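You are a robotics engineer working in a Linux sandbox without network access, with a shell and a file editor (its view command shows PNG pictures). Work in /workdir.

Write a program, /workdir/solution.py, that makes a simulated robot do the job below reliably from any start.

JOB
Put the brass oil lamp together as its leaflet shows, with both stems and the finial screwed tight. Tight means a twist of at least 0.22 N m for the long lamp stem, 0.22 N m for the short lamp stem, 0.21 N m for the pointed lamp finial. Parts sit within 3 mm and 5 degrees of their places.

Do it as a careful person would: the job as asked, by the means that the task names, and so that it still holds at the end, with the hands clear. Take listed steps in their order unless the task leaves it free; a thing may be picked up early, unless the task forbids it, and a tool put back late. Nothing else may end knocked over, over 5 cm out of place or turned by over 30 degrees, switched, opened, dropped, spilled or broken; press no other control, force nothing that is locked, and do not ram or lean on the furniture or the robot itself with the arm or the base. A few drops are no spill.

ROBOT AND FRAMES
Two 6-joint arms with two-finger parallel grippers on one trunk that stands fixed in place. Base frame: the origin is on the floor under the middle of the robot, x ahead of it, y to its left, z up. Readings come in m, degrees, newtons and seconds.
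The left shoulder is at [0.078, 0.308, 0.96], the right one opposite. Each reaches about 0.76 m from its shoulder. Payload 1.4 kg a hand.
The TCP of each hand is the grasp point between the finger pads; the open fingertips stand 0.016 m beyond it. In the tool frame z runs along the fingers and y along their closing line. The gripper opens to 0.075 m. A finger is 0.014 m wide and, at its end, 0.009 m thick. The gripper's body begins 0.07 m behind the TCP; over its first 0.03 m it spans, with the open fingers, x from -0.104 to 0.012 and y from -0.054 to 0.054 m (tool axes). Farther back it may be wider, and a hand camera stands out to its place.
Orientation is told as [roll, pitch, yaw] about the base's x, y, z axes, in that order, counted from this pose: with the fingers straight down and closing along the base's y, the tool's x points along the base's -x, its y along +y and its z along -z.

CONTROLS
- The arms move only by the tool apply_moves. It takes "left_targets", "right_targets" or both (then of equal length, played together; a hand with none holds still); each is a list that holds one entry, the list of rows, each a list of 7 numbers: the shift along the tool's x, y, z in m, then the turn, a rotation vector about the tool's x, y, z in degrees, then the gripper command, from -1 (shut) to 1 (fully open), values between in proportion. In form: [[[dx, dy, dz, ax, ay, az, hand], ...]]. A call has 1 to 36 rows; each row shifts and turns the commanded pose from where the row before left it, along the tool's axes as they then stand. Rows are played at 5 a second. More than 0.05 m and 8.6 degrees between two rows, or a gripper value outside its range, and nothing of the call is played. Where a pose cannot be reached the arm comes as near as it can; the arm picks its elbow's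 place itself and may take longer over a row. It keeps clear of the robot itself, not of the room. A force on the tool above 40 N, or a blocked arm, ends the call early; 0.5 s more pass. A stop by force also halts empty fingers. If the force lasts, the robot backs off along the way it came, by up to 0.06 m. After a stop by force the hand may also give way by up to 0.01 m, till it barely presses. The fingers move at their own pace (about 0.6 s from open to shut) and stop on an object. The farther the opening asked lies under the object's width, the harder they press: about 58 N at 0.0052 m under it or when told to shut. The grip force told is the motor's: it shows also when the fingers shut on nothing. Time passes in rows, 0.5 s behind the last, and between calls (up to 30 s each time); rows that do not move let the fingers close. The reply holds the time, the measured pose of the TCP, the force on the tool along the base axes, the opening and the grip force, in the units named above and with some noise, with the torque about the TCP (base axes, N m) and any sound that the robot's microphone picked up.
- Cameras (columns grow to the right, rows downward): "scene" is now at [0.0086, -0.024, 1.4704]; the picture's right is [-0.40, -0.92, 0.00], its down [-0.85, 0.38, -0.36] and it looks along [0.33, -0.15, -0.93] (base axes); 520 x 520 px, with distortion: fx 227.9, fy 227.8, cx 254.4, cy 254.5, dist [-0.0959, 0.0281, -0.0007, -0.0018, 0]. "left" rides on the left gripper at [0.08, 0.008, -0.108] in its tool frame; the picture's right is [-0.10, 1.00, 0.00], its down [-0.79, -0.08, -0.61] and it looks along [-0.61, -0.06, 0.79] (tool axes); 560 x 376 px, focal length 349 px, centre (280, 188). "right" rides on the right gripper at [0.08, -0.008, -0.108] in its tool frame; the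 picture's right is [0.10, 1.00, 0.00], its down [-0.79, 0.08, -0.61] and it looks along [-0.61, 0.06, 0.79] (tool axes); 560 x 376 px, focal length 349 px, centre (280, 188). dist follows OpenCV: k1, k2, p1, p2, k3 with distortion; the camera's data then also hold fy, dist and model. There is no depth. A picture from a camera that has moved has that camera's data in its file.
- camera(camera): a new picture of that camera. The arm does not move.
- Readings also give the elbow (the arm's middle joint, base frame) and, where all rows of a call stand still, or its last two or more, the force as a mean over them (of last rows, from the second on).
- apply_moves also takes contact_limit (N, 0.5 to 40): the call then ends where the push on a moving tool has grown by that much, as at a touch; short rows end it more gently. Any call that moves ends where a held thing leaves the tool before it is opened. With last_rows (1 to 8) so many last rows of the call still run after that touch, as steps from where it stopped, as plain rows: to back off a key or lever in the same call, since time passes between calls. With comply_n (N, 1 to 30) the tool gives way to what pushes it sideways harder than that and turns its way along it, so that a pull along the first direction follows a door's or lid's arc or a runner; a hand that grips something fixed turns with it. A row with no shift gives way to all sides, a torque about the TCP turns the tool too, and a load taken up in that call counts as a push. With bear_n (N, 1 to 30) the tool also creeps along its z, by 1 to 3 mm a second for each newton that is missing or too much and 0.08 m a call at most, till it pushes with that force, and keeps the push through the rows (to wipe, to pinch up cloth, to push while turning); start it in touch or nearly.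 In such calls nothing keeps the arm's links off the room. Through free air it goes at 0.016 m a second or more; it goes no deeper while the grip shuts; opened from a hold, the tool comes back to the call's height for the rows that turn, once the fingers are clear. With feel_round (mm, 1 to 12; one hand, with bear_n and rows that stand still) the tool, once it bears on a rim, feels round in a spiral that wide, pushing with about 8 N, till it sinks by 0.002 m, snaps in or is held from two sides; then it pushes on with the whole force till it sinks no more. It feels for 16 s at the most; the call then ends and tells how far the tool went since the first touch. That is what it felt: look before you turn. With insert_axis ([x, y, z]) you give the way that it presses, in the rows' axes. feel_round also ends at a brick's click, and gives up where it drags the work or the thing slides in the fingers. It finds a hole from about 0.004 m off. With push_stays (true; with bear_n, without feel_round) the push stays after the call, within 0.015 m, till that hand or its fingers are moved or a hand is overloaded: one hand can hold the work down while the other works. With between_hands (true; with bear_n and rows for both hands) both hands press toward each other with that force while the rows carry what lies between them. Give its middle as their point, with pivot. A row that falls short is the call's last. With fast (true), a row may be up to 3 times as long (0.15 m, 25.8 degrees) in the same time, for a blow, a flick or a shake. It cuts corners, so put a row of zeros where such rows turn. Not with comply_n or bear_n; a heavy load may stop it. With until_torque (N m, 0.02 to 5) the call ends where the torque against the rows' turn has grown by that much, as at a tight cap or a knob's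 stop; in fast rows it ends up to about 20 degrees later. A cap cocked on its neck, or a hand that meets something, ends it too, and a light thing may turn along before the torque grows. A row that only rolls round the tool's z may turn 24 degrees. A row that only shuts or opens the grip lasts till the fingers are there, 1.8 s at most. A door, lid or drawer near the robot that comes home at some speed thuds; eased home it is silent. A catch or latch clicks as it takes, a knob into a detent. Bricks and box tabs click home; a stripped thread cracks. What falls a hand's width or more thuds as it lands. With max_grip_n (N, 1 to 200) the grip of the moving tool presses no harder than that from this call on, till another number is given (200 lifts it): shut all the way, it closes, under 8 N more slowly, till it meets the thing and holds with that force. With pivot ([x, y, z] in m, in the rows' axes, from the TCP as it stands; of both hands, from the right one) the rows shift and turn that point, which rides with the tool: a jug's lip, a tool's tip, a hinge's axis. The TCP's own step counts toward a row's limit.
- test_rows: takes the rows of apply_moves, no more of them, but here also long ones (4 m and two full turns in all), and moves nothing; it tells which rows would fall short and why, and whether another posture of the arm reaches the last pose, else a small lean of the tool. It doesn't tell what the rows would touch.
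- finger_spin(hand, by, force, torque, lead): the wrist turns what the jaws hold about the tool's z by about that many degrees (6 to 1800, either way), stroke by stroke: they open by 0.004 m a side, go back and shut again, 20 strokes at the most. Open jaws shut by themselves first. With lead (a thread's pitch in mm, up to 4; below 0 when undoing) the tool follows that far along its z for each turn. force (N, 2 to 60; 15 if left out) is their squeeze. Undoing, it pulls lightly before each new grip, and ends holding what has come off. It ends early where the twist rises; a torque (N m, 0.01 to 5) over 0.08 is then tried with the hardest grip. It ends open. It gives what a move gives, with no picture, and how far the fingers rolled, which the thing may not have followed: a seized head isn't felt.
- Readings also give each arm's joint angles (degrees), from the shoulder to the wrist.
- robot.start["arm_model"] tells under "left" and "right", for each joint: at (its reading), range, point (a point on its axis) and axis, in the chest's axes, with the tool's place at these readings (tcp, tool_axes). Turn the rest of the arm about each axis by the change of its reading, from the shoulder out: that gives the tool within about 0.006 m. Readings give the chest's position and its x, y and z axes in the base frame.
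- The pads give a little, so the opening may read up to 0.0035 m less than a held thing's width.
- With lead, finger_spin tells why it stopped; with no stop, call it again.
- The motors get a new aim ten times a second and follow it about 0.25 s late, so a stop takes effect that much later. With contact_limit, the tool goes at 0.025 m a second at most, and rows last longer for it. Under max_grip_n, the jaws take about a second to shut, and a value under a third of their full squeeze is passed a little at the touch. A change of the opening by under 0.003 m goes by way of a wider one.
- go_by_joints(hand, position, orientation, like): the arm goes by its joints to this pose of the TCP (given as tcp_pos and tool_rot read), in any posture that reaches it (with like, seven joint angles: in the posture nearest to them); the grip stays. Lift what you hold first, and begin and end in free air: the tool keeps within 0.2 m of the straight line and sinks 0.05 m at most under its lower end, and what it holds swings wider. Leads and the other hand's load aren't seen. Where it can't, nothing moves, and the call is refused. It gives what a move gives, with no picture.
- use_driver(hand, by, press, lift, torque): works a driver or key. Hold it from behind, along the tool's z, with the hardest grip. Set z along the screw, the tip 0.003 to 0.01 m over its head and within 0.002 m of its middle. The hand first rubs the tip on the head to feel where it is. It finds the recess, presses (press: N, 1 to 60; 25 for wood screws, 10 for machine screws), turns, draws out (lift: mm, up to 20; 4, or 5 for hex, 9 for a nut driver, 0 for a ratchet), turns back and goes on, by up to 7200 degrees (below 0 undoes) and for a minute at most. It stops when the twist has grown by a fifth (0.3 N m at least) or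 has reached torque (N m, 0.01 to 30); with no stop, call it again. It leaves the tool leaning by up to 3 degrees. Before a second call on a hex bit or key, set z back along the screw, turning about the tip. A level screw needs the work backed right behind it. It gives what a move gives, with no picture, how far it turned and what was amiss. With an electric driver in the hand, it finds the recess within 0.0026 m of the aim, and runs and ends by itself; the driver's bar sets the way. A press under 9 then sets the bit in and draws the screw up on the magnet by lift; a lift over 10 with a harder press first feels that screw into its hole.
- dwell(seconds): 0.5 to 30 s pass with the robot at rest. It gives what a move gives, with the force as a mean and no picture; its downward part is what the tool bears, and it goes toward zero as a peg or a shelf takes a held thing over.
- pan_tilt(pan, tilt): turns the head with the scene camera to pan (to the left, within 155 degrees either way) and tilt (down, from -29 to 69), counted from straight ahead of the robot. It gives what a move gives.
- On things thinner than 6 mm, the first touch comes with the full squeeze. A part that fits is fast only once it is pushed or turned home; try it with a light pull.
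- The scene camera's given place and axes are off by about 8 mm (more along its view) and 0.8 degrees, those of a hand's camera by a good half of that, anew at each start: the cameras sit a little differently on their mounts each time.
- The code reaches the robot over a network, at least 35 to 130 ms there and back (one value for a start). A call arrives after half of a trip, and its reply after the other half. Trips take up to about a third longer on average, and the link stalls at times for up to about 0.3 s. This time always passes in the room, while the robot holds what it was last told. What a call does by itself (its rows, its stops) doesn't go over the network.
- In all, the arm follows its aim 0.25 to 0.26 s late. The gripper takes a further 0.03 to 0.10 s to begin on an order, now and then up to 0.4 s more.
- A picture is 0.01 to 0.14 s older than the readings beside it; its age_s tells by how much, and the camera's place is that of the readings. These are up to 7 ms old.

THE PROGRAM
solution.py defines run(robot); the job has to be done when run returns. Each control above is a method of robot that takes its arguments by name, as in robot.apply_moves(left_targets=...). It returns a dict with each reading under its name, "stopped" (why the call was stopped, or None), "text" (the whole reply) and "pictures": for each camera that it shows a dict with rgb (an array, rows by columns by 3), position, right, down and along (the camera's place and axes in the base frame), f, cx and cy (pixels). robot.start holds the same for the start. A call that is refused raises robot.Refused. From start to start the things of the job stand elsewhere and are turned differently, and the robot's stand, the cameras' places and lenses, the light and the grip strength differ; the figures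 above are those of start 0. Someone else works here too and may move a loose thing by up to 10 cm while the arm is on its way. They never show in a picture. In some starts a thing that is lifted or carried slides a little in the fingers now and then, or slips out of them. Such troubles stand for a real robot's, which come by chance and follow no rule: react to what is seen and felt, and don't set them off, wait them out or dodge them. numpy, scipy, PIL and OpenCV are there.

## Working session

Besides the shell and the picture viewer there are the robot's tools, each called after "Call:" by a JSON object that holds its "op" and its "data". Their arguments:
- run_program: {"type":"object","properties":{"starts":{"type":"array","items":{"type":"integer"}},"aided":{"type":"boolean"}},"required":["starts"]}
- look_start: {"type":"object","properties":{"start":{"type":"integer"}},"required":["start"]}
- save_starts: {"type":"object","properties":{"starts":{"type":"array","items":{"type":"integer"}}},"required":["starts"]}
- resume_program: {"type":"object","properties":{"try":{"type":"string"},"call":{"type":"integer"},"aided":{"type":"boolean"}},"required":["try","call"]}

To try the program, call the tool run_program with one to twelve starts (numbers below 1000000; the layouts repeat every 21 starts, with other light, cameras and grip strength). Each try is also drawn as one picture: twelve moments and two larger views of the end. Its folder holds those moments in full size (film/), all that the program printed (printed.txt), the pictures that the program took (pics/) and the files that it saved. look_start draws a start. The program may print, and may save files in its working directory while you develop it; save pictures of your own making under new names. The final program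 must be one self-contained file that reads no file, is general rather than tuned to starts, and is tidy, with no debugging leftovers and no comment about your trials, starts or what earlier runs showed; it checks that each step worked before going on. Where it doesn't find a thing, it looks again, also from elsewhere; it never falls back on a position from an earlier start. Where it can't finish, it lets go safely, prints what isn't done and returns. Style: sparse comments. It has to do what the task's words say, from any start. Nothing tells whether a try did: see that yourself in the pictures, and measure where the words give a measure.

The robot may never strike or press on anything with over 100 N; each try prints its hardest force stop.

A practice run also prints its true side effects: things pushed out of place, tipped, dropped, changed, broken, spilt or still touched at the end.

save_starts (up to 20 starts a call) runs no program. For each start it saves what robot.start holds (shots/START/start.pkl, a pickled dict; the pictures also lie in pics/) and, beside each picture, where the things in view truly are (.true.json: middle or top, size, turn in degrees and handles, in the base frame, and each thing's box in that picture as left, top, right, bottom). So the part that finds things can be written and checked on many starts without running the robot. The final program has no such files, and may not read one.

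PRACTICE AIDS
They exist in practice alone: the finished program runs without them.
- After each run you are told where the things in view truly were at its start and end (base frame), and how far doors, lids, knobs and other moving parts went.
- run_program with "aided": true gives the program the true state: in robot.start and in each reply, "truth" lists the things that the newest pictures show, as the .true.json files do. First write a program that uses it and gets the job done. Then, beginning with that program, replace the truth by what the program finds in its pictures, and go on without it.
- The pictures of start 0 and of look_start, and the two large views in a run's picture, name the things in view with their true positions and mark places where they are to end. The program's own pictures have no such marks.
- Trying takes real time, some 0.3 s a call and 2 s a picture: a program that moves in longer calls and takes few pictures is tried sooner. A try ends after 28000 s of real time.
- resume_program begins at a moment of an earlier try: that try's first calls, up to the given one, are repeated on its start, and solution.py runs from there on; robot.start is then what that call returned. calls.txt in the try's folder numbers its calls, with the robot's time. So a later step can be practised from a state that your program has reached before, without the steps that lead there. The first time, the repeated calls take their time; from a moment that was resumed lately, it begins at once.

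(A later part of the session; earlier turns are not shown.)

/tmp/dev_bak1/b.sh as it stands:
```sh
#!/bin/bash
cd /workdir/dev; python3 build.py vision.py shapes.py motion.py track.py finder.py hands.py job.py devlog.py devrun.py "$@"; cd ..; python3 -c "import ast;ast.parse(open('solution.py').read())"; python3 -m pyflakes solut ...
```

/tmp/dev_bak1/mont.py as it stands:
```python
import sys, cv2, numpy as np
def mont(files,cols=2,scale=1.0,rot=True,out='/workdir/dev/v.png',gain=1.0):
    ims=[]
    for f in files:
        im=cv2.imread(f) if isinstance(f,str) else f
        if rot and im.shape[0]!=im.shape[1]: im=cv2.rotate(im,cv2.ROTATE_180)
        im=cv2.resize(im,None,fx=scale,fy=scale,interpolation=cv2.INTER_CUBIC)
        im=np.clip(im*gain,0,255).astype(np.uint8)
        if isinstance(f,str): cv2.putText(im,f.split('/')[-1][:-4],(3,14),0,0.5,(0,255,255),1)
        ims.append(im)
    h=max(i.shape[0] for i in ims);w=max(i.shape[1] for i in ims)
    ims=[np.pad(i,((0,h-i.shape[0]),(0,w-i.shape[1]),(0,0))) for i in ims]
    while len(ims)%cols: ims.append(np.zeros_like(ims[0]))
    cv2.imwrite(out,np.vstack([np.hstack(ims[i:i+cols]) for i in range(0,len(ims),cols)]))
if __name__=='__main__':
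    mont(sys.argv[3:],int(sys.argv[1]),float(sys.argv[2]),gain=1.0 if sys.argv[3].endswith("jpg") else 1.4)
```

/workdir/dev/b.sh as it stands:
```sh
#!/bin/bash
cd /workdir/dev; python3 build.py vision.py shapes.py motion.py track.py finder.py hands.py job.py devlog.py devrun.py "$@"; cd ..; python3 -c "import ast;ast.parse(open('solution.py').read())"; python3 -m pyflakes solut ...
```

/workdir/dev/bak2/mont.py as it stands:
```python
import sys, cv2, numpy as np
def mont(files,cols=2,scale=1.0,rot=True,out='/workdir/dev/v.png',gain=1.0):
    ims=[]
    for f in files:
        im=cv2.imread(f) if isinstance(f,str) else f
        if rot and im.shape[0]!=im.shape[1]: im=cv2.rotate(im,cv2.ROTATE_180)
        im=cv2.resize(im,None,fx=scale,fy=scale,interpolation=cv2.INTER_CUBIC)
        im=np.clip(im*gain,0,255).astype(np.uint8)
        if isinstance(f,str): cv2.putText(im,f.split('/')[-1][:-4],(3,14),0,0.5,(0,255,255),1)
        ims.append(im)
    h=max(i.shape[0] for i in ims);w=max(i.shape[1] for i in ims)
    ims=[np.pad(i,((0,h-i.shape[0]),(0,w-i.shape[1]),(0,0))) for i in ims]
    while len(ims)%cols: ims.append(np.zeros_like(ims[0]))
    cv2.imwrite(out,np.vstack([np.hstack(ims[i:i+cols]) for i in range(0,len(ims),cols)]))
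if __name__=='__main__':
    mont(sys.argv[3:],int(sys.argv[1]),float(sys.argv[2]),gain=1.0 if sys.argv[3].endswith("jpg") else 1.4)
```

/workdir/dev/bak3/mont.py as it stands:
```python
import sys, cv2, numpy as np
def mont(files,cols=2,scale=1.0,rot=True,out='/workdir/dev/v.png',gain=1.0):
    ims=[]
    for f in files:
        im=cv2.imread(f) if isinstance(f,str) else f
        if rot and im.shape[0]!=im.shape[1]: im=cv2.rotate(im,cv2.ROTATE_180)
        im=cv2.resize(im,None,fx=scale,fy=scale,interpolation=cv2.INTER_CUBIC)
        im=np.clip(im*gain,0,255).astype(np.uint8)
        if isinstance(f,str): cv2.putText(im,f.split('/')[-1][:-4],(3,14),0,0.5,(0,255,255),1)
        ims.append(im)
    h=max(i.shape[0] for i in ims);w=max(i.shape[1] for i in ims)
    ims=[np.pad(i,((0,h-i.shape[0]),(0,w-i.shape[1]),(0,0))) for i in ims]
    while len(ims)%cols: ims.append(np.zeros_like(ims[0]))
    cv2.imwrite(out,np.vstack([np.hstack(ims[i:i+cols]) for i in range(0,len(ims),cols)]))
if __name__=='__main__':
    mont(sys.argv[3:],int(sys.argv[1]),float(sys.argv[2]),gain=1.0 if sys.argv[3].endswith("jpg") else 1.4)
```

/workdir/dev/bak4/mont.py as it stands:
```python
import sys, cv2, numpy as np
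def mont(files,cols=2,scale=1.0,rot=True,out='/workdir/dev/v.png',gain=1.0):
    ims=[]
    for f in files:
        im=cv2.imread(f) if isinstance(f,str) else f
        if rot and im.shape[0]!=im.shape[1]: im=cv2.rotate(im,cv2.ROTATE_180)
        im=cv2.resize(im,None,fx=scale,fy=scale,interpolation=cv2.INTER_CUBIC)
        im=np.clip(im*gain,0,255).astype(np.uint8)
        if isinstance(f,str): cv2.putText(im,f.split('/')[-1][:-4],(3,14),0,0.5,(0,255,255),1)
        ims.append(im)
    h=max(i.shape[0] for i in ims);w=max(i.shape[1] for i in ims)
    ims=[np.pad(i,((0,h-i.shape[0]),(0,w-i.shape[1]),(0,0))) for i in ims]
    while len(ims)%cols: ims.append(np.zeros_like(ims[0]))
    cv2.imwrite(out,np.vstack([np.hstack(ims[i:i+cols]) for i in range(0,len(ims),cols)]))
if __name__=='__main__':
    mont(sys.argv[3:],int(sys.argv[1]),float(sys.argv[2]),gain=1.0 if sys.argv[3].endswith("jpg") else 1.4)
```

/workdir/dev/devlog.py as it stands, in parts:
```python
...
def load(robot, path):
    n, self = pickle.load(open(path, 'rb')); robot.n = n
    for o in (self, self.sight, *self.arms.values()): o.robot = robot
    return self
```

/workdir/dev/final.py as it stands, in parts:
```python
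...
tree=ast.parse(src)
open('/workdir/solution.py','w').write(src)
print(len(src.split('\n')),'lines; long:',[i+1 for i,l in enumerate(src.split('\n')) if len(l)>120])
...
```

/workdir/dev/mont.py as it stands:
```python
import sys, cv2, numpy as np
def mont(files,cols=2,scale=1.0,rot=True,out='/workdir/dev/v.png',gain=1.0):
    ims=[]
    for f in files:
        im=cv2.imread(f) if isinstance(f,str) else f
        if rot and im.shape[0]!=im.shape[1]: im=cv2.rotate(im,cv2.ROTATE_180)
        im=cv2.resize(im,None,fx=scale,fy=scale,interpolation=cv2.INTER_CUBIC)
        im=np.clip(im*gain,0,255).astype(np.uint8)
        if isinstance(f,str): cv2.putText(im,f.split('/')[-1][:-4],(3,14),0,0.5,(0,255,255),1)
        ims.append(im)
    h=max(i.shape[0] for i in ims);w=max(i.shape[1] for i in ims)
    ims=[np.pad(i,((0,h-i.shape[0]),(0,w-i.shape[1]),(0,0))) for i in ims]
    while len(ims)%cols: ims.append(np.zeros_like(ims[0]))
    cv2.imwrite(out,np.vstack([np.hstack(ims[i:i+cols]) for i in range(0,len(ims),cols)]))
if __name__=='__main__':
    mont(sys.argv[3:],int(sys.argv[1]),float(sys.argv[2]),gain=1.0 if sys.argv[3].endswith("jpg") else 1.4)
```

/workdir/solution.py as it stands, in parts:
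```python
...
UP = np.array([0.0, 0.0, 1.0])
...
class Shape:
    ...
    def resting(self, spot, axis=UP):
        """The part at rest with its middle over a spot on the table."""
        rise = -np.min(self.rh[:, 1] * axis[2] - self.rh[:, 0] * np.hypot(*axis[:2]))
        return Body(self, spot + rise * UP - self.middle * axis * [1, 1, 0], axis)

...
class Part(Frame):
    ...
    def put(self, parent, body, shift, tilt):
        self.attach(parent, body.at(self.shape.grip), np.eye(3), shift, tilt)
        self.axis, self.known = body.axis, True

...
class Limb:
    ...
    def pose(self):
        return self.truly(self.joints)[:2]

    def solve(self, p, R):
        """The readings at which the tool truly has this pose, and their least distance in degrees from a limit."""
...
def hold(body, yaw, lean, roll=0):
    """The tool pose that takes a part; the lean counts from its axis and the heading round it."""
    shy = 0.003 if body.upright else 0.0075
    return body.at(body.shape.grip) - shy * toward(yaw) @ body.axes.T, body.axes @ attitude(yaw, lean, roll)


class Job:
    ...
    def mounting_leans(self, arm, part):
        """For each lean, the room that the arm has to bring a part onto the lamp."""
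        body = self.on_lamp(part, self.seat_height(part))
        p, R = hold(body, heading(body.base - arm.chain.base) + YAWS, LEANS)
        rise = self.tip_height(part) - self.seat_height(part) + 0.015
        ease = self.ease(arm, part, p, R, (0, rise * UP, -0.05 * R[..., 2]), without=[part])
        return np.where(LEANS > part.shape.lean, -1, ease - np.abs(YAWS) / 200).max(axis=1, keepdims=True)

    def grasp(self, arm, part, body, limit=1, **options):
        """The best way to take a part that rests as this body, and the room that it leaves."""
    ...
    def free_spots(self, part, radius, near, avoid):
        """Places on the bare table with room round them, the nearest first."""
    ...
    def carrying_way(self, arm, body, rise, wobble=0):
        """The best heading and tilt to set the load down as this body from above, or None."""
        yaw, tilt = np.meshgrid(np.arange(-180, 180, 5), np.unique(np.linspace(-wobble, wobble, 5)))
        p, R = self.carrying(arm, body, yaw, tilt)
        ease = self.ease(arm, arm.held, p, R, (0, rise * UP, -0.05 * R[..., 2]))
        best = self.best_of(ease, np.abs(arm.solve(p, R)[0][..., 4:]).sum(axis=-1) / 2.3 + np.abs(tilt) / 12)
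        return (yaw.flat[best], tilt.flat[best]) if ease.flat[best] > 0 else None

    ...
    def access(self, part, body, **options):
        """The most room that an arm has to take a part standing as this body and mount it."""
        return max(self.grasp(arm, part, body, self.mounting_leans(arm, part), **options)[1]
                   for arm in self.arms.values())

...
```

View /workdir/dev/v1.png

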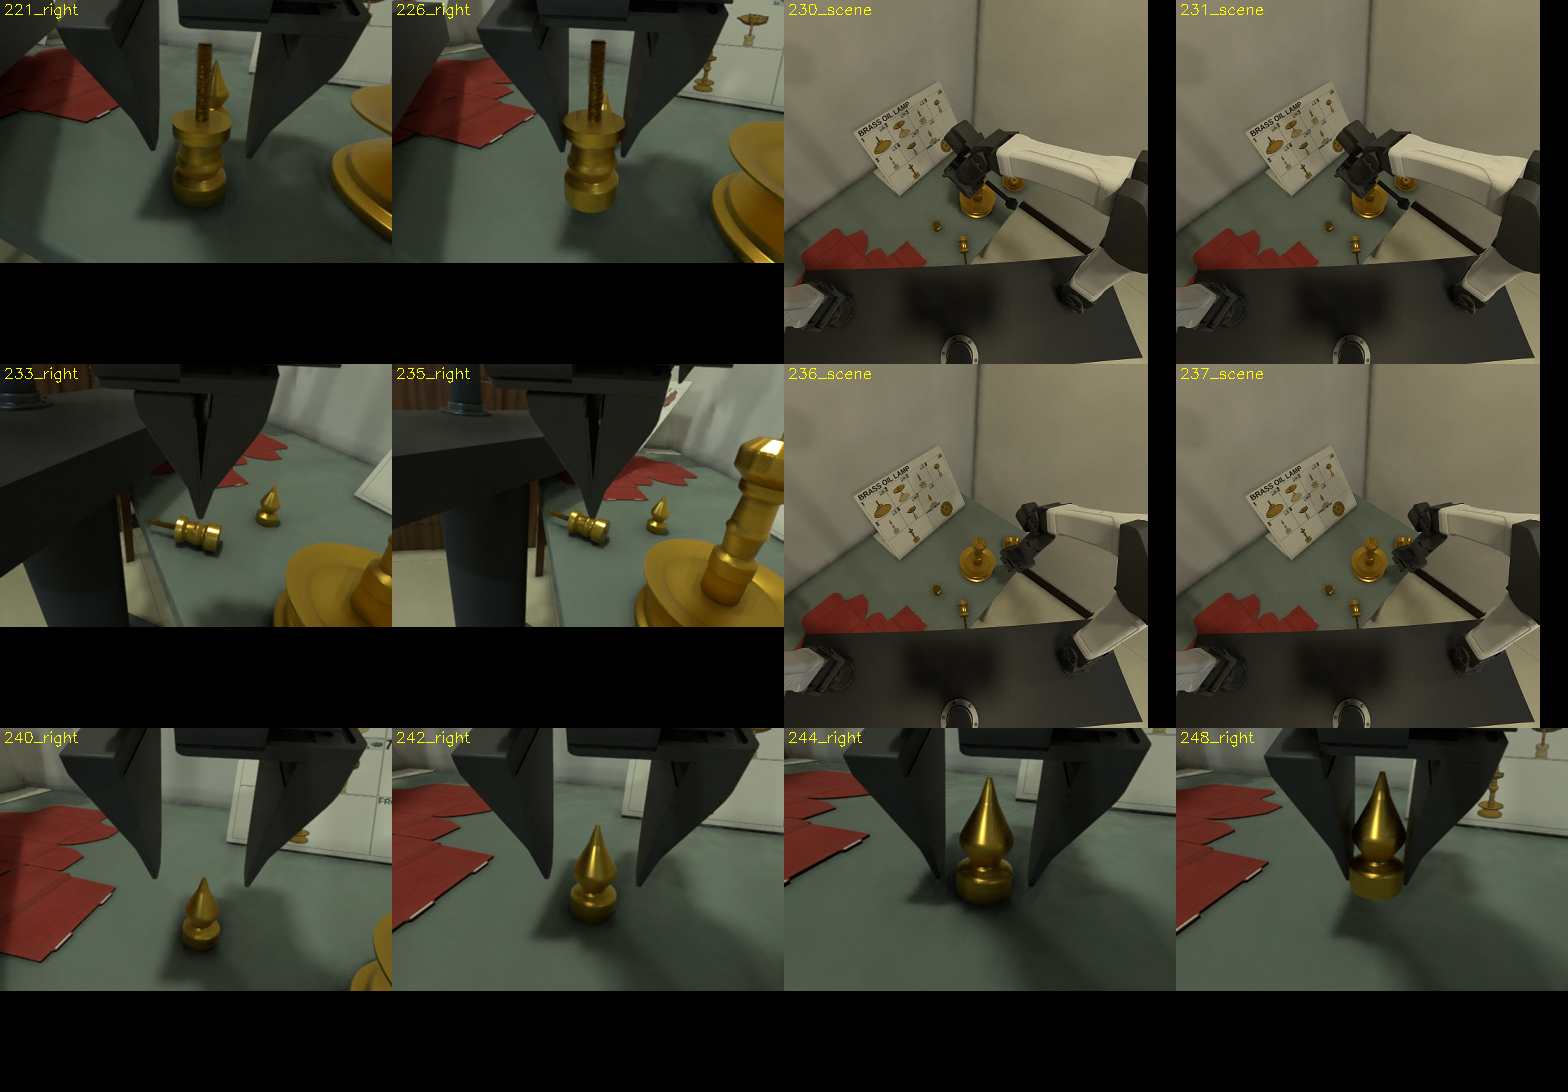

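View /workdir/dev/v.png

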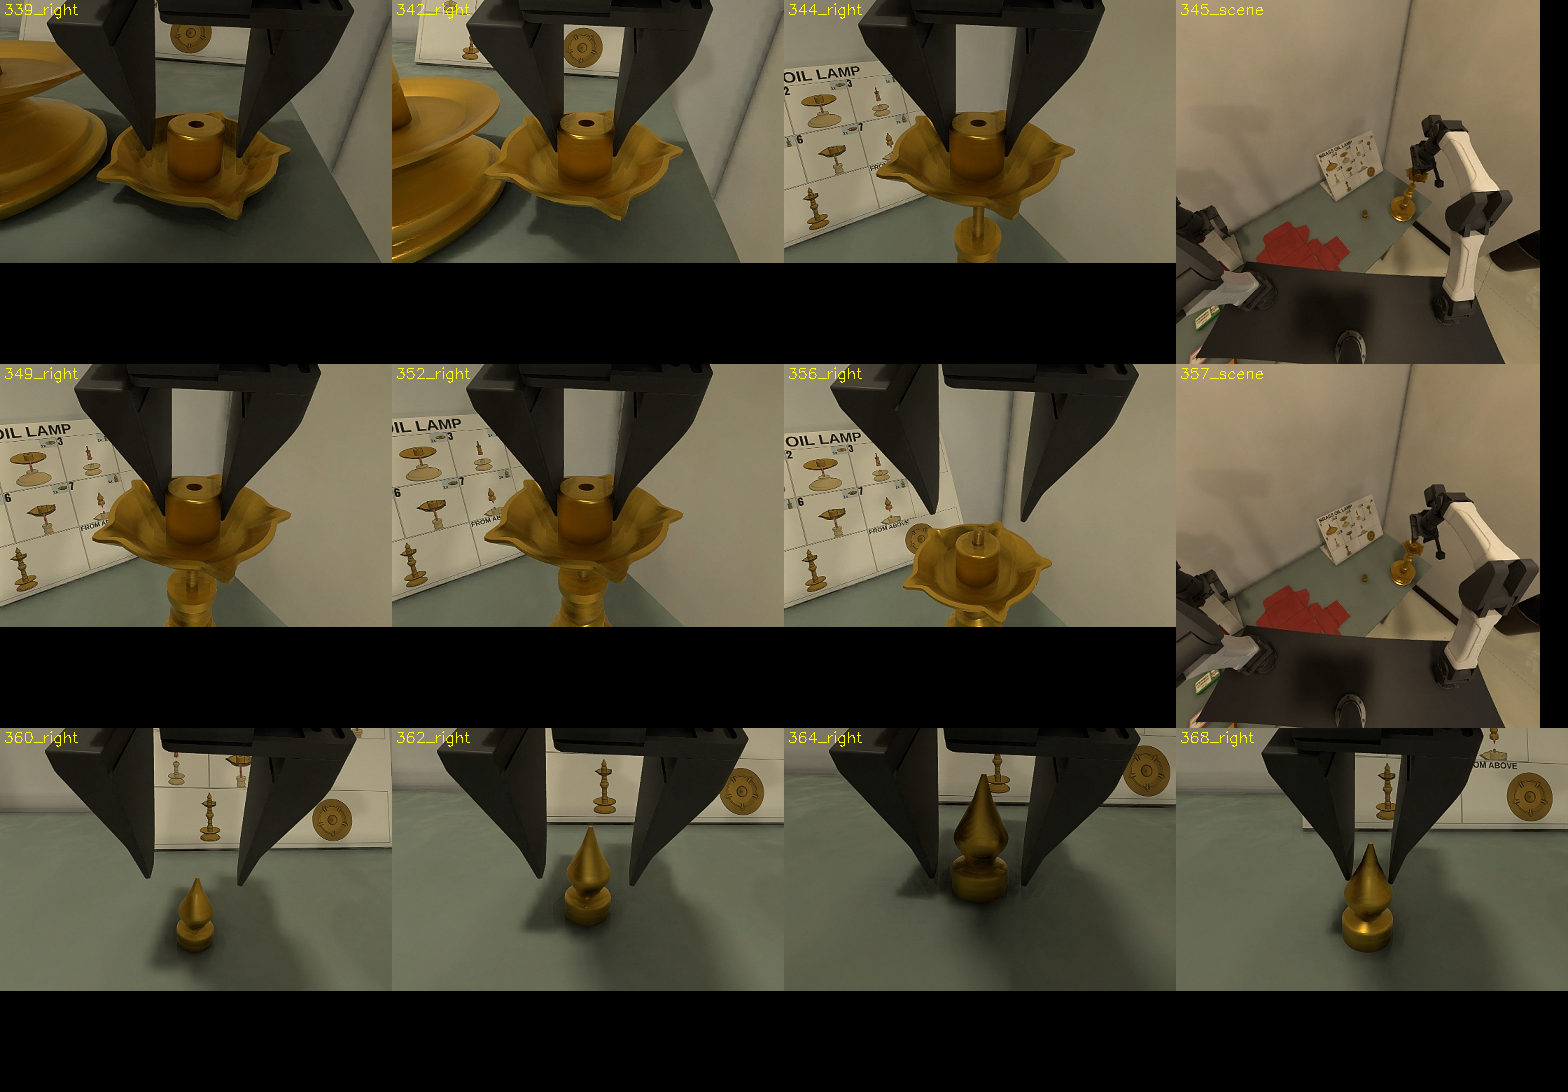

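```bash
cd /workdir/dev; ./b.sh; grep -c dev ../solution.py
```

```text
32
```

Call:
{"op": "run_program", "data": {"starts": [105,107,109], "aided": true}}

```text
start 105: the program ran to its end; ended at 920 s after 493 calls; force stops 0; side effects: none; picture: runs/032_start105/film.png
truly, at the start (base frame, m): lamp foot middle [0.428, -0.098, 0.773], turned -47.0 degrees; round drip dish middle [0.667, -0.116, 0.744], turned -44.0 degrees; ribbed lamp bead middle [0.567, 0.025, 0.745], turned 0.0 degrees; spouted oil dish middle [0.574, -0.291, 0.745], turned -67.0 degrees; long lamp stem middle [0.349, 0.032, 0.79], turned 133.0 degrees; short lamp stem middle [0.3, -0.039, 0.777], turned -137.0 degrees; pointed lamp finial middle [0.468, -0.249, 0.762], turned 125.0 degrees; red sweet box right inner wall middle [0.221, 0.161, 0.731], turned to 0.0 degrees (shut 90.0, open 0.0); red sweet box right wall top middle [0.196, 0.186, 0.731], turned to 0.0 degrees (shut 90.0, open 0.0); red sweet box right outer wall middle [0.17, 0.211, 0.731], turned to -0.0 degrees (shut 90.0, open 0.0); red sweet box right back ear middle [0.227, 0.282, 0.731], turned to 0.0 degrees (shut 90.0, open 0.0); red sweet box right lid wing middle [0.285, 0.354, 0.731], turned to 0.0 degrees (shut 90.0, open 0.0); leaflet middle [0.682, 0.131, 0.863], turned -46.0 degrees; red sweet box back wall middle [0.146, 0.365, 0.731], turned to -0.0 degrees (shut 90.0, open 0.0); red sweet box lid middle [0.21, 0.429, 0.731], turned to -0.0 degrees (shut 90.0, open 0.0)
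truly, at the end (base frame, m): lamp foot middle [0.428, -0.098, 0.773], turned -47.0 degrees; round drip dish middle [0.428, -0.098, 0.79], turned -42.0 degrees; ribbed lamp bead middle [0.429, -0.098, 0.897], turned 12.0 degrees; spouted oil dish middle [0.425, -0.1, 0.979], turned -49.0 degrees; long lamp stem middle [0.428, -0.098, 0.864], turned -90.0 degrees; short lamp stem middle [0.428, -0.098, 0.959], turned -3.0 degrees; pointed lamp finial middle [0.428, -0.098, 1.026], turned 119.0 degrees; red sweet box left lid wing middle [0.135, 0.504, 0.731], turned to 0.0 degrees (shut 90.0, open 0.0); red sweet box lid middle [0.21, 0.429, 0.731], turned to -0.0 degrees (shut 90.0, open 0.0); red sweet box tuck flap middle [0.271, 0.49, 0.731], turned to -0.0 degrees (shut 90.0, open 0.0); red sweet box back wall middle [0.146, 0.365, 0.731], turned to -0.0 degrees (shut 90.0, open 0.0); red sweet box right lid wing middle [0.285, 0.354, 0.731], turned to 0.0 degrees (shut 90.0, open 0.0); red sweet box right back ear middle [0.227, 0.282, 0.731], turned to 0.0 degrees (shut 90.0, open 0.0); red sweet box left inner wall middle [-0.058, 0.44, 0.731], turned to 0.0 degrees (shut 90.0, open 0.0); fennel candy box middle [-0.078, 0.622, 0.739], turned -40.0 degrees; leaflet middle [0.024, 0.809, 0.863], turned -45.0 degrees
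truly, parts that move: red sweet box right inner wall turns from 90 (shut) to 0 (open) degrees: 0 at the start, 0 to 0 on the way, 0 at the end; red sweet box right wall top turns from 90 (shut) to 0 (open) degrees: 0 at the start, 0 to 0 on the way, 0 at the end; red sweet box right outer wall turns from 90 (shut) to 0 (open) degrees: -0 at the start, -0 to -0 on the way, -0 at the end; red sweet box right back ear turns from 90 (shut) to 0 (open) degrees: 0 at the start, 0 to 0 on the way, 0 at the end; red sweet box right lid wing turns from 90 (shut) to 0 (open) degrees: 0 at the start, 0 to 0 on the way, 0 at the end; red sweet box back wall turns from 90 (shut) to 0 (open) degrees: -0 at the start, -0 to -0 on the way, -0 at the end; red sweet box lid turns from 90 (shut) to 0 (open) degrees: -0 at the start, -0 to -0 on the way, -0 at the end; red sweet box left lid wing turns from 90 (shut) to 0 (open) degrees: 0 at the start, 0 to 0 on the way, 0 at the end
DONE t=920

start 107: the program ran to its end; ended at 908 s after 490 calls; force stops 0; side effects: none; picture: runs/032_start107/film.png
truly, at the start (base frame, m): lamp foot middle [0.422, -0.088, 0.773], turned -65.0 degrees; round drip dish middle [0.684, -0.139, 0.744], turned 27.0 degrees; ribbed lamp bead middle [0.485, 0.064, 0.745], turned -74.0 degrees; spouted oil dish middle [0.507, -0.258, 0.745], turned -19.0 degrees; long lamp stem middle [0.532, -0.016, 0.79], turned 154.0 degrees; short lamp stem middle [0.276, -0.026, 0.777], turned -75.0 degrees; pointed lamp finial middle [0.329, 0.068, 0.762], turned 130.0 degrees; red sweet box right inner wall middle [0.221, 0.161, 0.731], turned to 0.0 degrees (shut 90.0, open 0.0); red sweet box right wall top middle [0.196,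 0.186, 0.731], turned to 0.0 degrees (shut 90.0, open 0.0); red sweet box right back ear middle [0.227, 0.282, 0.731], turned to 0.0 degrees (shut 90.0, open 0.0); red sweet box right outer wall middle [0.17, 0.211, 0.731], turned to -0.0 degrees (shut 90.0, open 0.0); red sweet box right lid wing middle [0.285, 0.354, 0.731], turned to 0.0 degrees (shut 90.0, open 0.0); red sweet box back wall middle [0.146, 0.365, 0.731], turned to -0.0 degrees (shut 90.0, open 0.0); leaflet middle [0.687, 0.15, 0.863], turned -44.0 degrees; red sweet box lid middle [0.21, 0.429, 0.731], turned to -0.0 degrees (shut 90.0, open 0.0); red sweet box tuck flap middle [0.271, 0.49, 0.731], turned to -0.0 degrees (shut 90.0, open 0.0)
truly, at the end (base frame, m): lamp foot middle [0.422, -0.088, 0.773], turned -66.0 degrees; round drip dish middle [0.422, -0.088, 0.79], turned 42.0 degrees; ribbed lamp bead middle [0.423, -0.089, 0.897], turned -82.0 degrees; spouted oil dish middle [0.422, -0.092, 0.979], turned 2.0 degrees; long lamp stem middle [0.422, -0.088, 0.864], turned -42.0 degrees; short lamp stem middle [0.422, -0.088, 0.959], turned 54.0 degrees; pointed lamp finial middle [0.422, -0.088, 1.026], turned 87.0 degrees; red sweet box left lid wing middle [0.135, 0.504, 0.731], turned to 0.0 degrees (shut 90.0, open 0.0); red sweet box lid middle [0.21, 0.429, 0.731], turned to -0.0 degrees (shut 90.0, open 0.0); red sweet box tuck flap middle [0.271, 0.49, 0.731], turned to -0.0 degrees (shut 90.0, open 0.0); red sweet box back wall middle [0.146, 0.365, 0.731], turned to -0.0 degrees (shut 90.0, open 0.0); red sweet box right lid wing middle [0.285, 0.354, 0.731], turned to 0.0 degrees (shut 90.0, open 0.0); red sweet box right back ear middle [0.227, 0.282, 0.731], turned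 to 0.0 degrees (shut 90.0, open 0.0); red sweet box right outer wall middle [0.17, 0.211, 0.731], turned to -0.0 degrees (shut 90.0, open 0.0); red sweet box right wall top middle [0.196, 0.186, 0.731], turned to 0.0 degrees (shut 90.0, open 0.0); red sweet box right inner wall middle [0.221, 0.161, 0.731], turned to 0.0 degrees (shut 90.0, open 0.0)
truly, parts that move: red sweet box right inner wall turns from 90 (shut) to 0 (open) degrees: 0 at the start, 0 to 0 on the way, 0 at the end; red sweet box right wall top turns from 90 (shut) to 0 (open) degrees: 0 at the start, 0 to 0 on the way, 0 at the end; red sweet box right back ear turns from 90 (shut) to 0 (open) degrees: 0 at the start, 0 to 0 on the way, 0 at the end; red sweet box right outer wall turns from 90 (shut) to 0 (open) degrees: -0 at the start, -0 to -0 on the way, -0 at the end; red sweet box right lid wing turns from 90 (shut) to 0 (open) degrees: 0 at the start, 0 to 0 on the way, 0 at the end; red sweet box back wall turns from 90 (shut) to 0 (open) degrees: -0 at the start, -0 to -0 on the way, -0 at the end; red sweet box lid turns from 90 (shut) to 0 (open) degrees: -0 at the start, -0 to -0 on the way, -0 at the end; red sweet box tuck flap turns from 90 (shut) to 0 (open) degrees: -0 at the start, -0 to -0 on the way, -0 at the end
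DONE t=908

start 109: the program ran to its end; ended at 918 s after 490 calls; force stops 0; side effects: none; picture: runs/032_start109/film.png
truly, at the start (base frame, m): lamp foot middle [0.493, -0.2, 0.773], turned 108.0 degrees; round drip dish middle [0.745, -0.214, 0.744], turned -122.0 degrees; ribbed lamp bead middle [0.642, -0.108, 0.745], turned -170.0 degrees; spouted oil dish middle [0.614, -0.328, 0.745], turned -19.0 degrees; long lamp stem middle [0.39, 0.08, 0.79], turned 121.0 degrees; short lamp stem middle [0.461, 0.061, 0.777], turned 175.0 degrees; pointed lamp finial middle [0.483, -0.033, 0.762], turned 119.0 degrees; red sweet box tuck flap middle [0.341, 0.419, 0.731], turned to -0.0 degrees (shut 90.0, open 0.0); red sweet box lid middle [0.28, 0.358, 0.731], turned to -0.0 degrees (shut 90.0, open 0.0); red sweet box left lid wing middle [0.206, 0.434, 0.731], turned to 0.0 degrees (shut 90.0, open 0.0); red sweet box back wall middle [0.217, 0.295, 0.731], turned to -0.0 degrees (shut 90.0, open 0.0); red sweet box right lid wing middle [0.356, 0.283, 0.731], turned to 0.0 degrees (shut 90.0, open 0.0); red sweet box right back ear middle [0.298, 0.211, 0.731], turned to 0.0 degrees (shut 90.0, open 0.0); red sweet box middle [0.152, 0.23, 0.731], turned -45.0 degrees; red sweet box right outer wall middle [0.241, 0.141, 0.731], turned to -0.0 degrees (shut 90.0, open 0.0); red sweet box right wall top middle [0.266, 0.115, 0.731], turned to 0.0 degrees (shut 90.0, open 0.0)
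truly, at the end (base frame, m): lamp foot middle [0.494, -0.2, 0.773], turned 108.0 degrees; round drip dish middle [0.494, -0.2, 0.79], turned -110.0 degrees; ribbed lamp bead middle [0.494, -0.2, 0.897], turned -156.0 degrees; spouted oil dish middle [0.493, -0.205, 0.979], turned -6.0 degrees; long lamp stem middle [0.494, -0.2, 0.864], turned -114.0 degrees; short lamp stem middle [0.494, -0.2, 0.959], turned -49.0 degrees; pointed lamp finial middle [0.494, -0.2, 1.026], turned 66.0 degrees; red sweet box left lid wing middle [0.206, 0.434, 0.731], turned to 0.0 degrees (shut 90.0, open 0.0); red sweet box lid middle [0.28, 0.358, 0.731], turned to -0.0 degrees (shut 90.0, open 0.0); red sweet box tuck flap middle [0.341, 0.419, 0.731], turned to -0.0 degrees (shut 90.0, open 0.0); leaflet middle [0.095, 0.738, 0.863], turned -45.0 degrees; fennel candy box middle [-0.007, 0.552, 0.739], turned -40.0 degrees; red sweet box back wall middle [0.217, 0.295, 0.731], turned to -0.0 degrees (shut 90.0, open 0.0); coconut fudge bar middle [-0.078, 0.481, 0.738], turned -44.0 degrees; red sweet box middle [0.152, 0.23, 0.731], turned -45.0 degrees; red sweet box right lid wing middle [0.356, 0.283, 0.731], turned to 0.0 degrees (shut 90.0, open 0.0)
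truly, parts that move: red sweet box tuck flap turns from 90 (shut) to 0 (open) degrees: -0 at the start, -0 to -0 on the way, -0 at the end; red sweet box lid turns from 90 (shut) to 0 (open) degrees: -0 at the start, -0 to -0 on the way, -0 at the end; red sweet box left lid wing turns from 90 (shut) to 0 (open) degrees: 0 at the start, 0 to 0 on the way, 0 at the end; red sweet box back wall turns from 90 (shut) to 0 (open) degrees: -0 at the start, -0 to -0 on the way, -0 at the end; red sweet box right lid wing turns from 90 (shut) to 0 (open) degrees: 0 at the start, 0 to 0 on the way, 0 at the end; red sweet box right back ear turns from 90 (shut) to 0 (open) degrees: 0 at the start, 0 to 0 on the way, 0 at the end; red sweet box right outer wall turns from 90 (shut) to 0 (open) degrees: -0 at the start, -0 to -0 on the way, -0 at the end; red sweet box right wall top turns from 90 (shut) to 0 (open) degrees: 0 at the start, 0 to 0 on the way, 0 at the end
DONE t=918
```

```bash
cd /workdir/dev; cat > off.py <<'EOF'
import sys,types,pickle,os,time,numpy as np
os.chdir('/tmp')
m=sys.modules['sol']=types.ModuleType('sol'); exec(compile(open('/workdir/solution.py').read(),'solution.py','exec'),m.__dict__)
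from sol import *
m.say=print
def ld(run,name):
    import glob
    n,J=pickle.load(open(glob.glob(f'/workdir/runs/{run}*/{name}.pkl')[0],'rb')); return J
def fake_hold(J,part,arm=None,slide=0):
    arm=arm or J.arms['right']
    way,ease=J.grasp(arm,part,part.body(),J.mounting_leans(arm,part))
    body=part.body(); p,R=hold(body,*way)
    arm.joints=arm.aim=arm.solve(p,R)[0]; arm.opening=part.shape.width
    body.base-=slide*UP
    part.put(arm,body,0.0007,0.7); arm.held=part
    arm.joints=arm.aim=arm.solve(p+0.035*UP,R)[0]
    return arm,way,ease
EOF
cat > t20.py <<'EOF'
from off import *
for run,name in (('032_start109','finial'),('032_start107','short'),('032_start107','finial'),('032_start105','finial')):
    J=ld(run,name); part=J.parts[6]
    arm,way,ease=fake_hold(J,part)
    print(run,way,ease,[J.mounting_leans(a,part).ravel().round(2).tolist() for a in J.arms.values()])
    spots=J.free_spots(part,part.shape.radius,arm.pose()[0],None)
    print(len(spots))
    print([(bool(J.carrying_way(arm,part.shape.resting(s),0.03,part.shape.wobble)),round(float(J.access(part,part.shape.resting(s))),2)) for s in spots[:60:4]])
EOF
python3 t20.py; grep -n "" ../runs/031_start105/printed.txt | head; head -60 ../runs/031_start105/calls.txt | tail -5; grep -i -n "stop\|force" ../runs/031_start105/calls.txt | head
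```

```text
032_start109 [np.float64(31.849173491931097), np.int64(25)] 0.2933510038704156 [[-13.99, -12.29, -10.56, -8.8, -7.02, -5.25, -3.49, -1.78, -1.31], [0.68, 0.82, 0.82, 0.82, 0.82, 0.87, 0.87, 0.92, 0.97]]
348
[(True, 0.3), (True, 0.3), (True, 0.3), (True, 0.3), (True, 0.3), (True, 0.3), (True, 0.3), (True, 0.3), (True, 0.3), (True, 0.3), (True, 0.3), (True, 0.3), (True, 0.3), (True, 0.3), (True, 0.3)]
032_start107 [np.float64(39.66531304002307), np.int64(25)] 0.2652389012770776 [[-4.41, -2.78, -1.77, -0.02, 1.0, 1.0, 1.0, 1.0, 1.0], [0.85, 1.0, 1.0, 1.0, 1.0, 1.0, 1.0, 1.0, 1.0]]
252
[(True, 0.3), (True, 0.3), (True, 0.23), (True, 0.26), (True, 0.3), (True, 0.19), (True, 0.3), (True, 0.3), (True, 0.3), (True, 0.3), (True, 0.3), (True, 0.3), (True, 0.3), (True, 0.3), (True, 0.3)]
032_start107 [np.float64(54.667036935325285), np.int64(30)] 0.302296723198782 [[-4.45, -2.82, -1.77, -0.06, 0.82, 0.87, 0.87, 0.92, 0.97], [0.77, 0.77, 0.82, 0.82, 0.82, 0.87, 0.87, 0.92, 0.97]]
297
[(True, 0.3), (True, 0.3), (True, 0.3), (True, 0.3), (True, 0.3), (True, 0.3), (True, 0.3), (True, 0.3), (True, 0.3), (True, 0.3), (True, 0.3), (True, 0.3), (True, 0.3), (True, 0.3), (True, 0.3)]
032_start105 [np.float64(7.714516244388458), np.int64(25)] 0.3384907243127599 [[-4.96, -3.33, -1.77, -0.85, 0.87, 0.87, 0.92, 0.92, 0.97], [0.54, 0.82, 0.82, 0.82, 0.87, 0.87, 0.92, 0.92, 0.97]]
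296
[(True, 0.34), (True, 0.34), (True, 0.34), (True, 0.34), (True, 0.34), (True, 0.34), (True, 0.34), (True, 0.34), (True, 0.34), (True, 0.34), (True, 0.34), (True, 0.34), (True, 0.34), (True, 0.34), (True, 0.34)]
1:The lamp is put together.
56 93.2 s apply_moves
57 93.2 s camera
58 93.7 s camera
59 95.1 s apply_moves
60 96.2 s apply_moves
```

View /workdir/runs/031_start105/film.png

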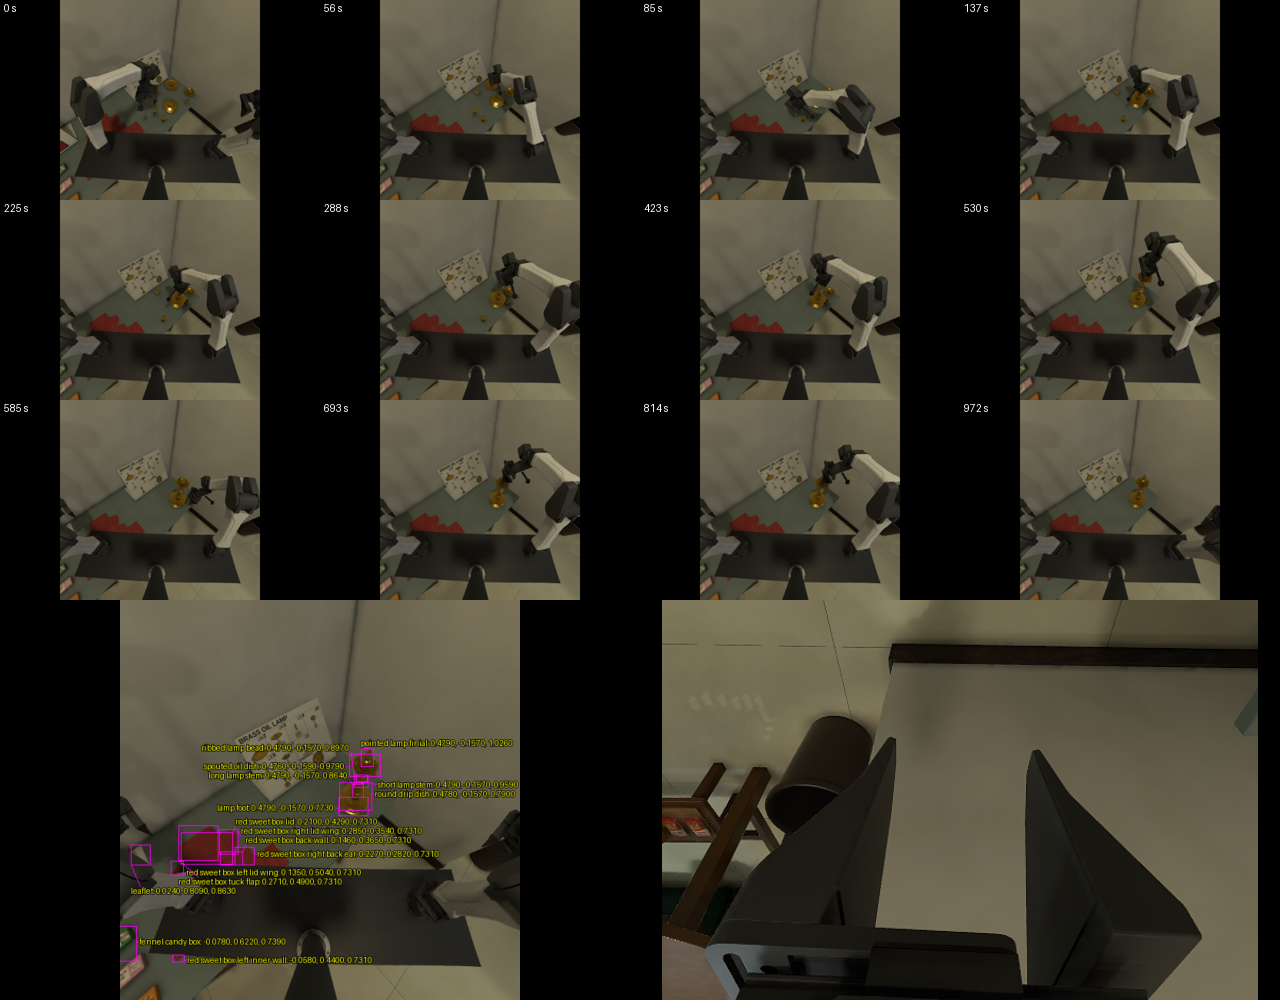

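```bash
cd /workdir/dev; python3 mont.py 5 0.55 $(ls ../runs/031_start105/pics/*.png | sed -n 12,36p); sed -n 25,100p ../runs/031_start105/calls.txt | awk '{printf "%s:%s%s ", $1,$2,substr($4,1,1)}'
```

```text
25:56.0c 26:58.1a 27:58.1c 28:59.7a 29:60.9a 30:61.0c 31:64.7a 32:64.8c 33:65.2c 34:66.6a 35:67.8a 36:69.3a 37:69.4c 38:71.2a 39:72.6a 40:72.7c 41:76.0a 42:77.2a 43:78.8a 44:78.8c 45:79.2c 46:82.4a 47:83.3a 48:83.4c 49:85.1a 50:85.1c 51:87.0a 52:87.0c 53:88.6a 54:89.8a 55:89.8c 56:93.2a 57:93.2c 58:93.7c 59:95.1a 60:96.2a 61:97.8a 62:97.9c 63:99.6a 64:101.0a 65:101.0c 66:102.6a 67:104.1a 68:107.5a 69:108.5a 70:108.5c 71:110.2a 72:110.3c 73:112.5a 74:112.6c 75:114.1a 76:116.1a 77:122.2a 78:123.8a 79:128.3a 80:128.3c 81:129.8a 82:131.6a 83:137.0a 84:138.6a 85:142.9a 86:143.0c 87:144.5a 88:146.4a 89:151.4a 90:153.0a 91:157.4a 92:157.4c 93:158.9a 94:160.8a 95:166.5a 96:168.1a 97:172.5a 98:172.5c 99:174.0a 100:175.8a 
```

View /workdir/dev/v.png

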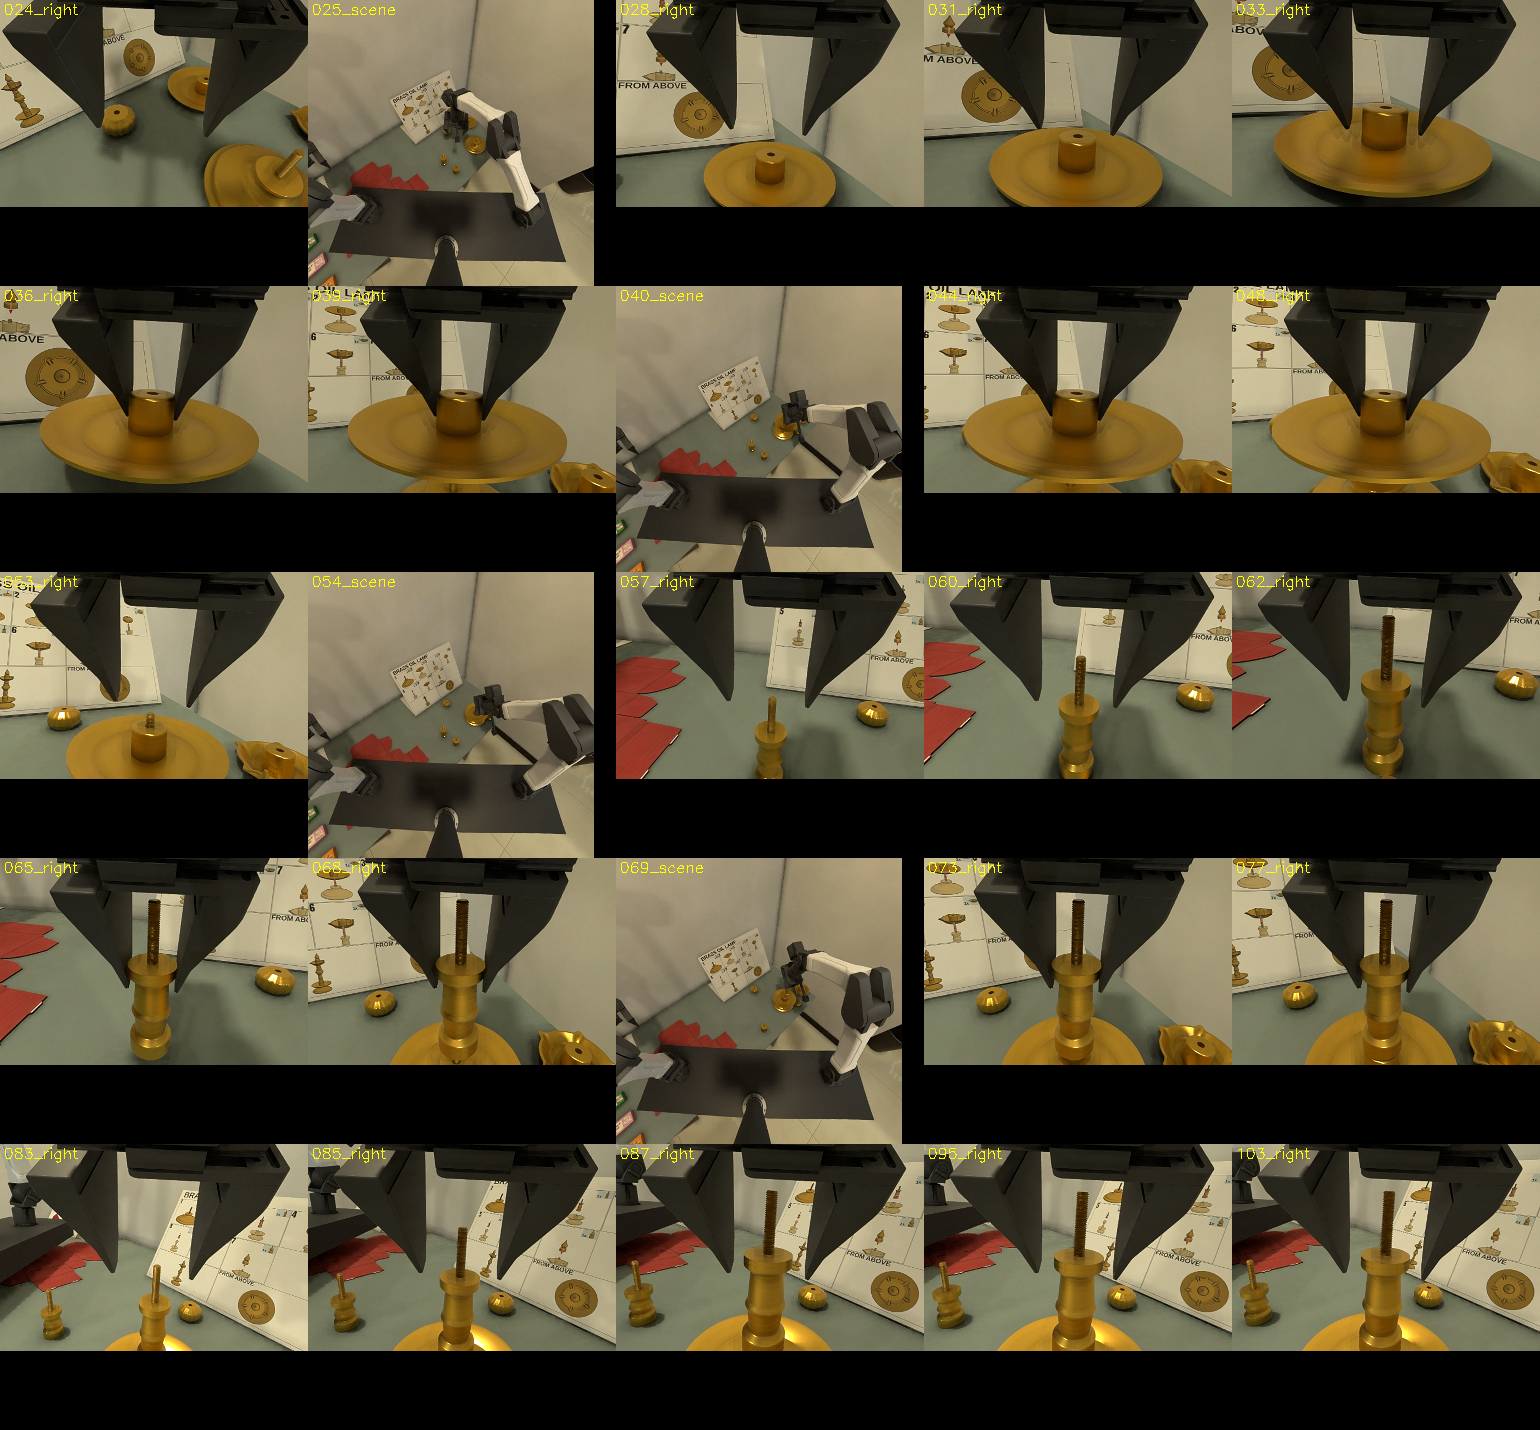

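```bash
cd /workdir/dev; awk '{d=$2-p; p=$2; if($4=="camera") printf "\n%s:%s C ",$1,$2; else printf "%.1f ",d}' ../runs/031_start105/calls.txt | sed -n 42,200p | paste -sd'|' | fold -w 4000
```

```text
134:256.7 C 1.6 1.1 1.2 1.2 1.6 1.2 1.2 1.2 1.1 1.2 1.3 |146:270.7 C |147:271.1 C 3.5 1.6 |150:276.3 C 1.6 |152:278.0 C 2.0 |154:280.1 C 1.5 1.3 1.2 |158:284.1 C 3.8 |160:288.0 C |161:288.4 C 1.5 1.2 1.5 |165:292.7 C 1.7 1.4 |168:295.8 C 3.6 2.0 1.4 |172:302.8 C |173:303.2 C 3.3 1.2 |176:307.7 C 1.9 |178:309.6 C 1.9 |180:311.6 C 2.0 1.6 1.2 |184:316.5 C 4.1 |186:320.7 C |187:321.1 C 1.4 1.1 1.6 |191:325.3 C 1.7 1.4 |194:328.4 C 2.4 1.5 3.3 0.9 |199:336.6 C 1.6 |201:338.2 C 1.9 |203:340.1 C 1.6 1.8 4.7 1.6 4.4 |209:354.2 C 1.5 1.8 5.6 1.5 4.2 |215:368.9 C 1.4 1.8 5.6 1.5 4.5 |221:383.8 C 1.5 1.1 2.0 5.6 1.6 4.3 |228:400.0 C 1.5 1.9 4.8 1.6 4.1 |234:414.0 C 1.4 2.0 5.2 1.2 4.1 |240:428.0 C 1.5 1.1 2.0 4.8 1.1 4.4 |247:443.1 C 1.5 1.9 5.6 1.6 4.2 |253:457.9 C 1.5 1.1 1.8 5.9 1.6 4.4 |260:474.2 C 1.6 1.7 4.8 1.6 4.1 |266:488.1 C 1.5 1.9 4.4 1.2 1.8 |272:498.9 C 1.5 1.2 1.1 1.2 1.5 1.2 1.2 1.2 1.5 1.6 |283:512.2 C |284:512.5 C 4.1 1.2 |287:517.8 C 1.7 |289:519.6 C 1.8 |291:521.5 C 1.5 1.2 1.1 |295:525.4 C 4.4 |297:529.8 C |298:530.2 C 1.4 1.2 1.6 |302:534.5 C 1.6 1.4 |305:537.6 C 3.4 2.0 1.4 |309:544.5 C |310:544.9 C 4.3 0.9 |313:550.2 C 1.8 |315:552.1 C 1.9 |317:554.1 C 1.4 1.2 1.2 1.0 1.8 |323:560.7 C 1.9 1.0 |326:563.6 C 1.7 |328:565.4 C 1.8 |330:567.3 C 1.5 1.1 1.2 1.8 |335:573.0 C 1.9 1.0 |338:575.9 C 1.8 |340:577.7 C 2.1 |342:579.8 C 1.5 1.2 1.1 1.8 |347:585.4 C 2.0 0.9 |350:588.4 C 1.6 |352:590.1 C 1.9 |354:592.1 C 1.5 1.2 1.2 1.1 0.9 2.0 1.8 |362:601.9 C 2.5 1.1 |365:605.6 C 2.2 |367:607.8 C 2.1 |369:609.9 C 1.5 1.2 1.2 1.1 1.2 1.2 |376:617.3 C 4.8 |378:622.1 C |379:622.6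 C 1.4 1.2 1.6 |383:626.8 C 1.8 1.5 1.4 1.6 1.4 1.3 |390:635.9 C 1.7 2.0 1.3 3.4 1.0 |396:645.3 C 1.7 |398:647.0 C 1.9 |400:649.0 C 2.0 6.0 1.6 3.7 |405:662.4 C 1.5 1.2 2.1 5.2 1.6 3.9 |412:677.9 C 1.6 1.2 1.7 5.2 1.6 3.8 |419:693.0 C 1.6 1.1 1.2 2.0 5.1 1.6 3.9 |427:709.5 C 1.5 1.8 4.3 1.6 3.8 |433:722.5 C 1.5 1.2 1.8 4.7 1.6 4.1 |440:737.4 C 1.5 1.2 1.8 5.1 1.2 4.0 |447:752.2 C 1.5 1.2 1.1 1.8 4.4 1.5 4.0 |455:767.8 C 1.5 1.2 1.1 1.2 1.8 4.4 1.1 4.0 |464:784.2 C 1.5 1.2 1.8 5.1 1.6 3.8 |471:799.2 C 1.5 1.2 2.1 4.4 1.6 3.9 |478:813.9 C 1.6 1.9 6.0 1.6 3.7 |484:828.8 C 1.6 1.1 2.0 4.4 1.5 4.0 |491:843.5 C 1.4 1.2 1.2 1.7 5.2 1.6 4.0 |499:859.8 C 1.6 1.1 2.2 6.0 1.6 4.1 |506:876.5 C 1.5 1.1 1.2 1.8 4.4 1.6 4.0 |514:892.1 C 1.5 1.8 4.4 1.6 3.9 |520:905.4 C 1.5 1.2 1.9 5.2 1.6 4.0 |527:920.8 C 1.5 1.1 1.8 4.3 1.6 4.0 |534:935.1 C 1.6 1.1 2.0 5.0 1.6 2.5 |541:949.0 C 1.4 1.2 1.1 1.2 1.2 1.1 1.3 1.1 1.2 1.1 1.2 1.2 1.1 1.2 1.6 |557:967.2 C 4.5 
```

```bash
cd /workdir/dev; N=$(awk '$4=="camera"{n++} $1==310{print n}' ../runs/031_start105/calls.txt); python3 mont.py 4 0.7 $(ls ../runs/031_start105/pics/*.png | sed -n $((N+3)),$((N+22))p)
```

```text
(no output)
```

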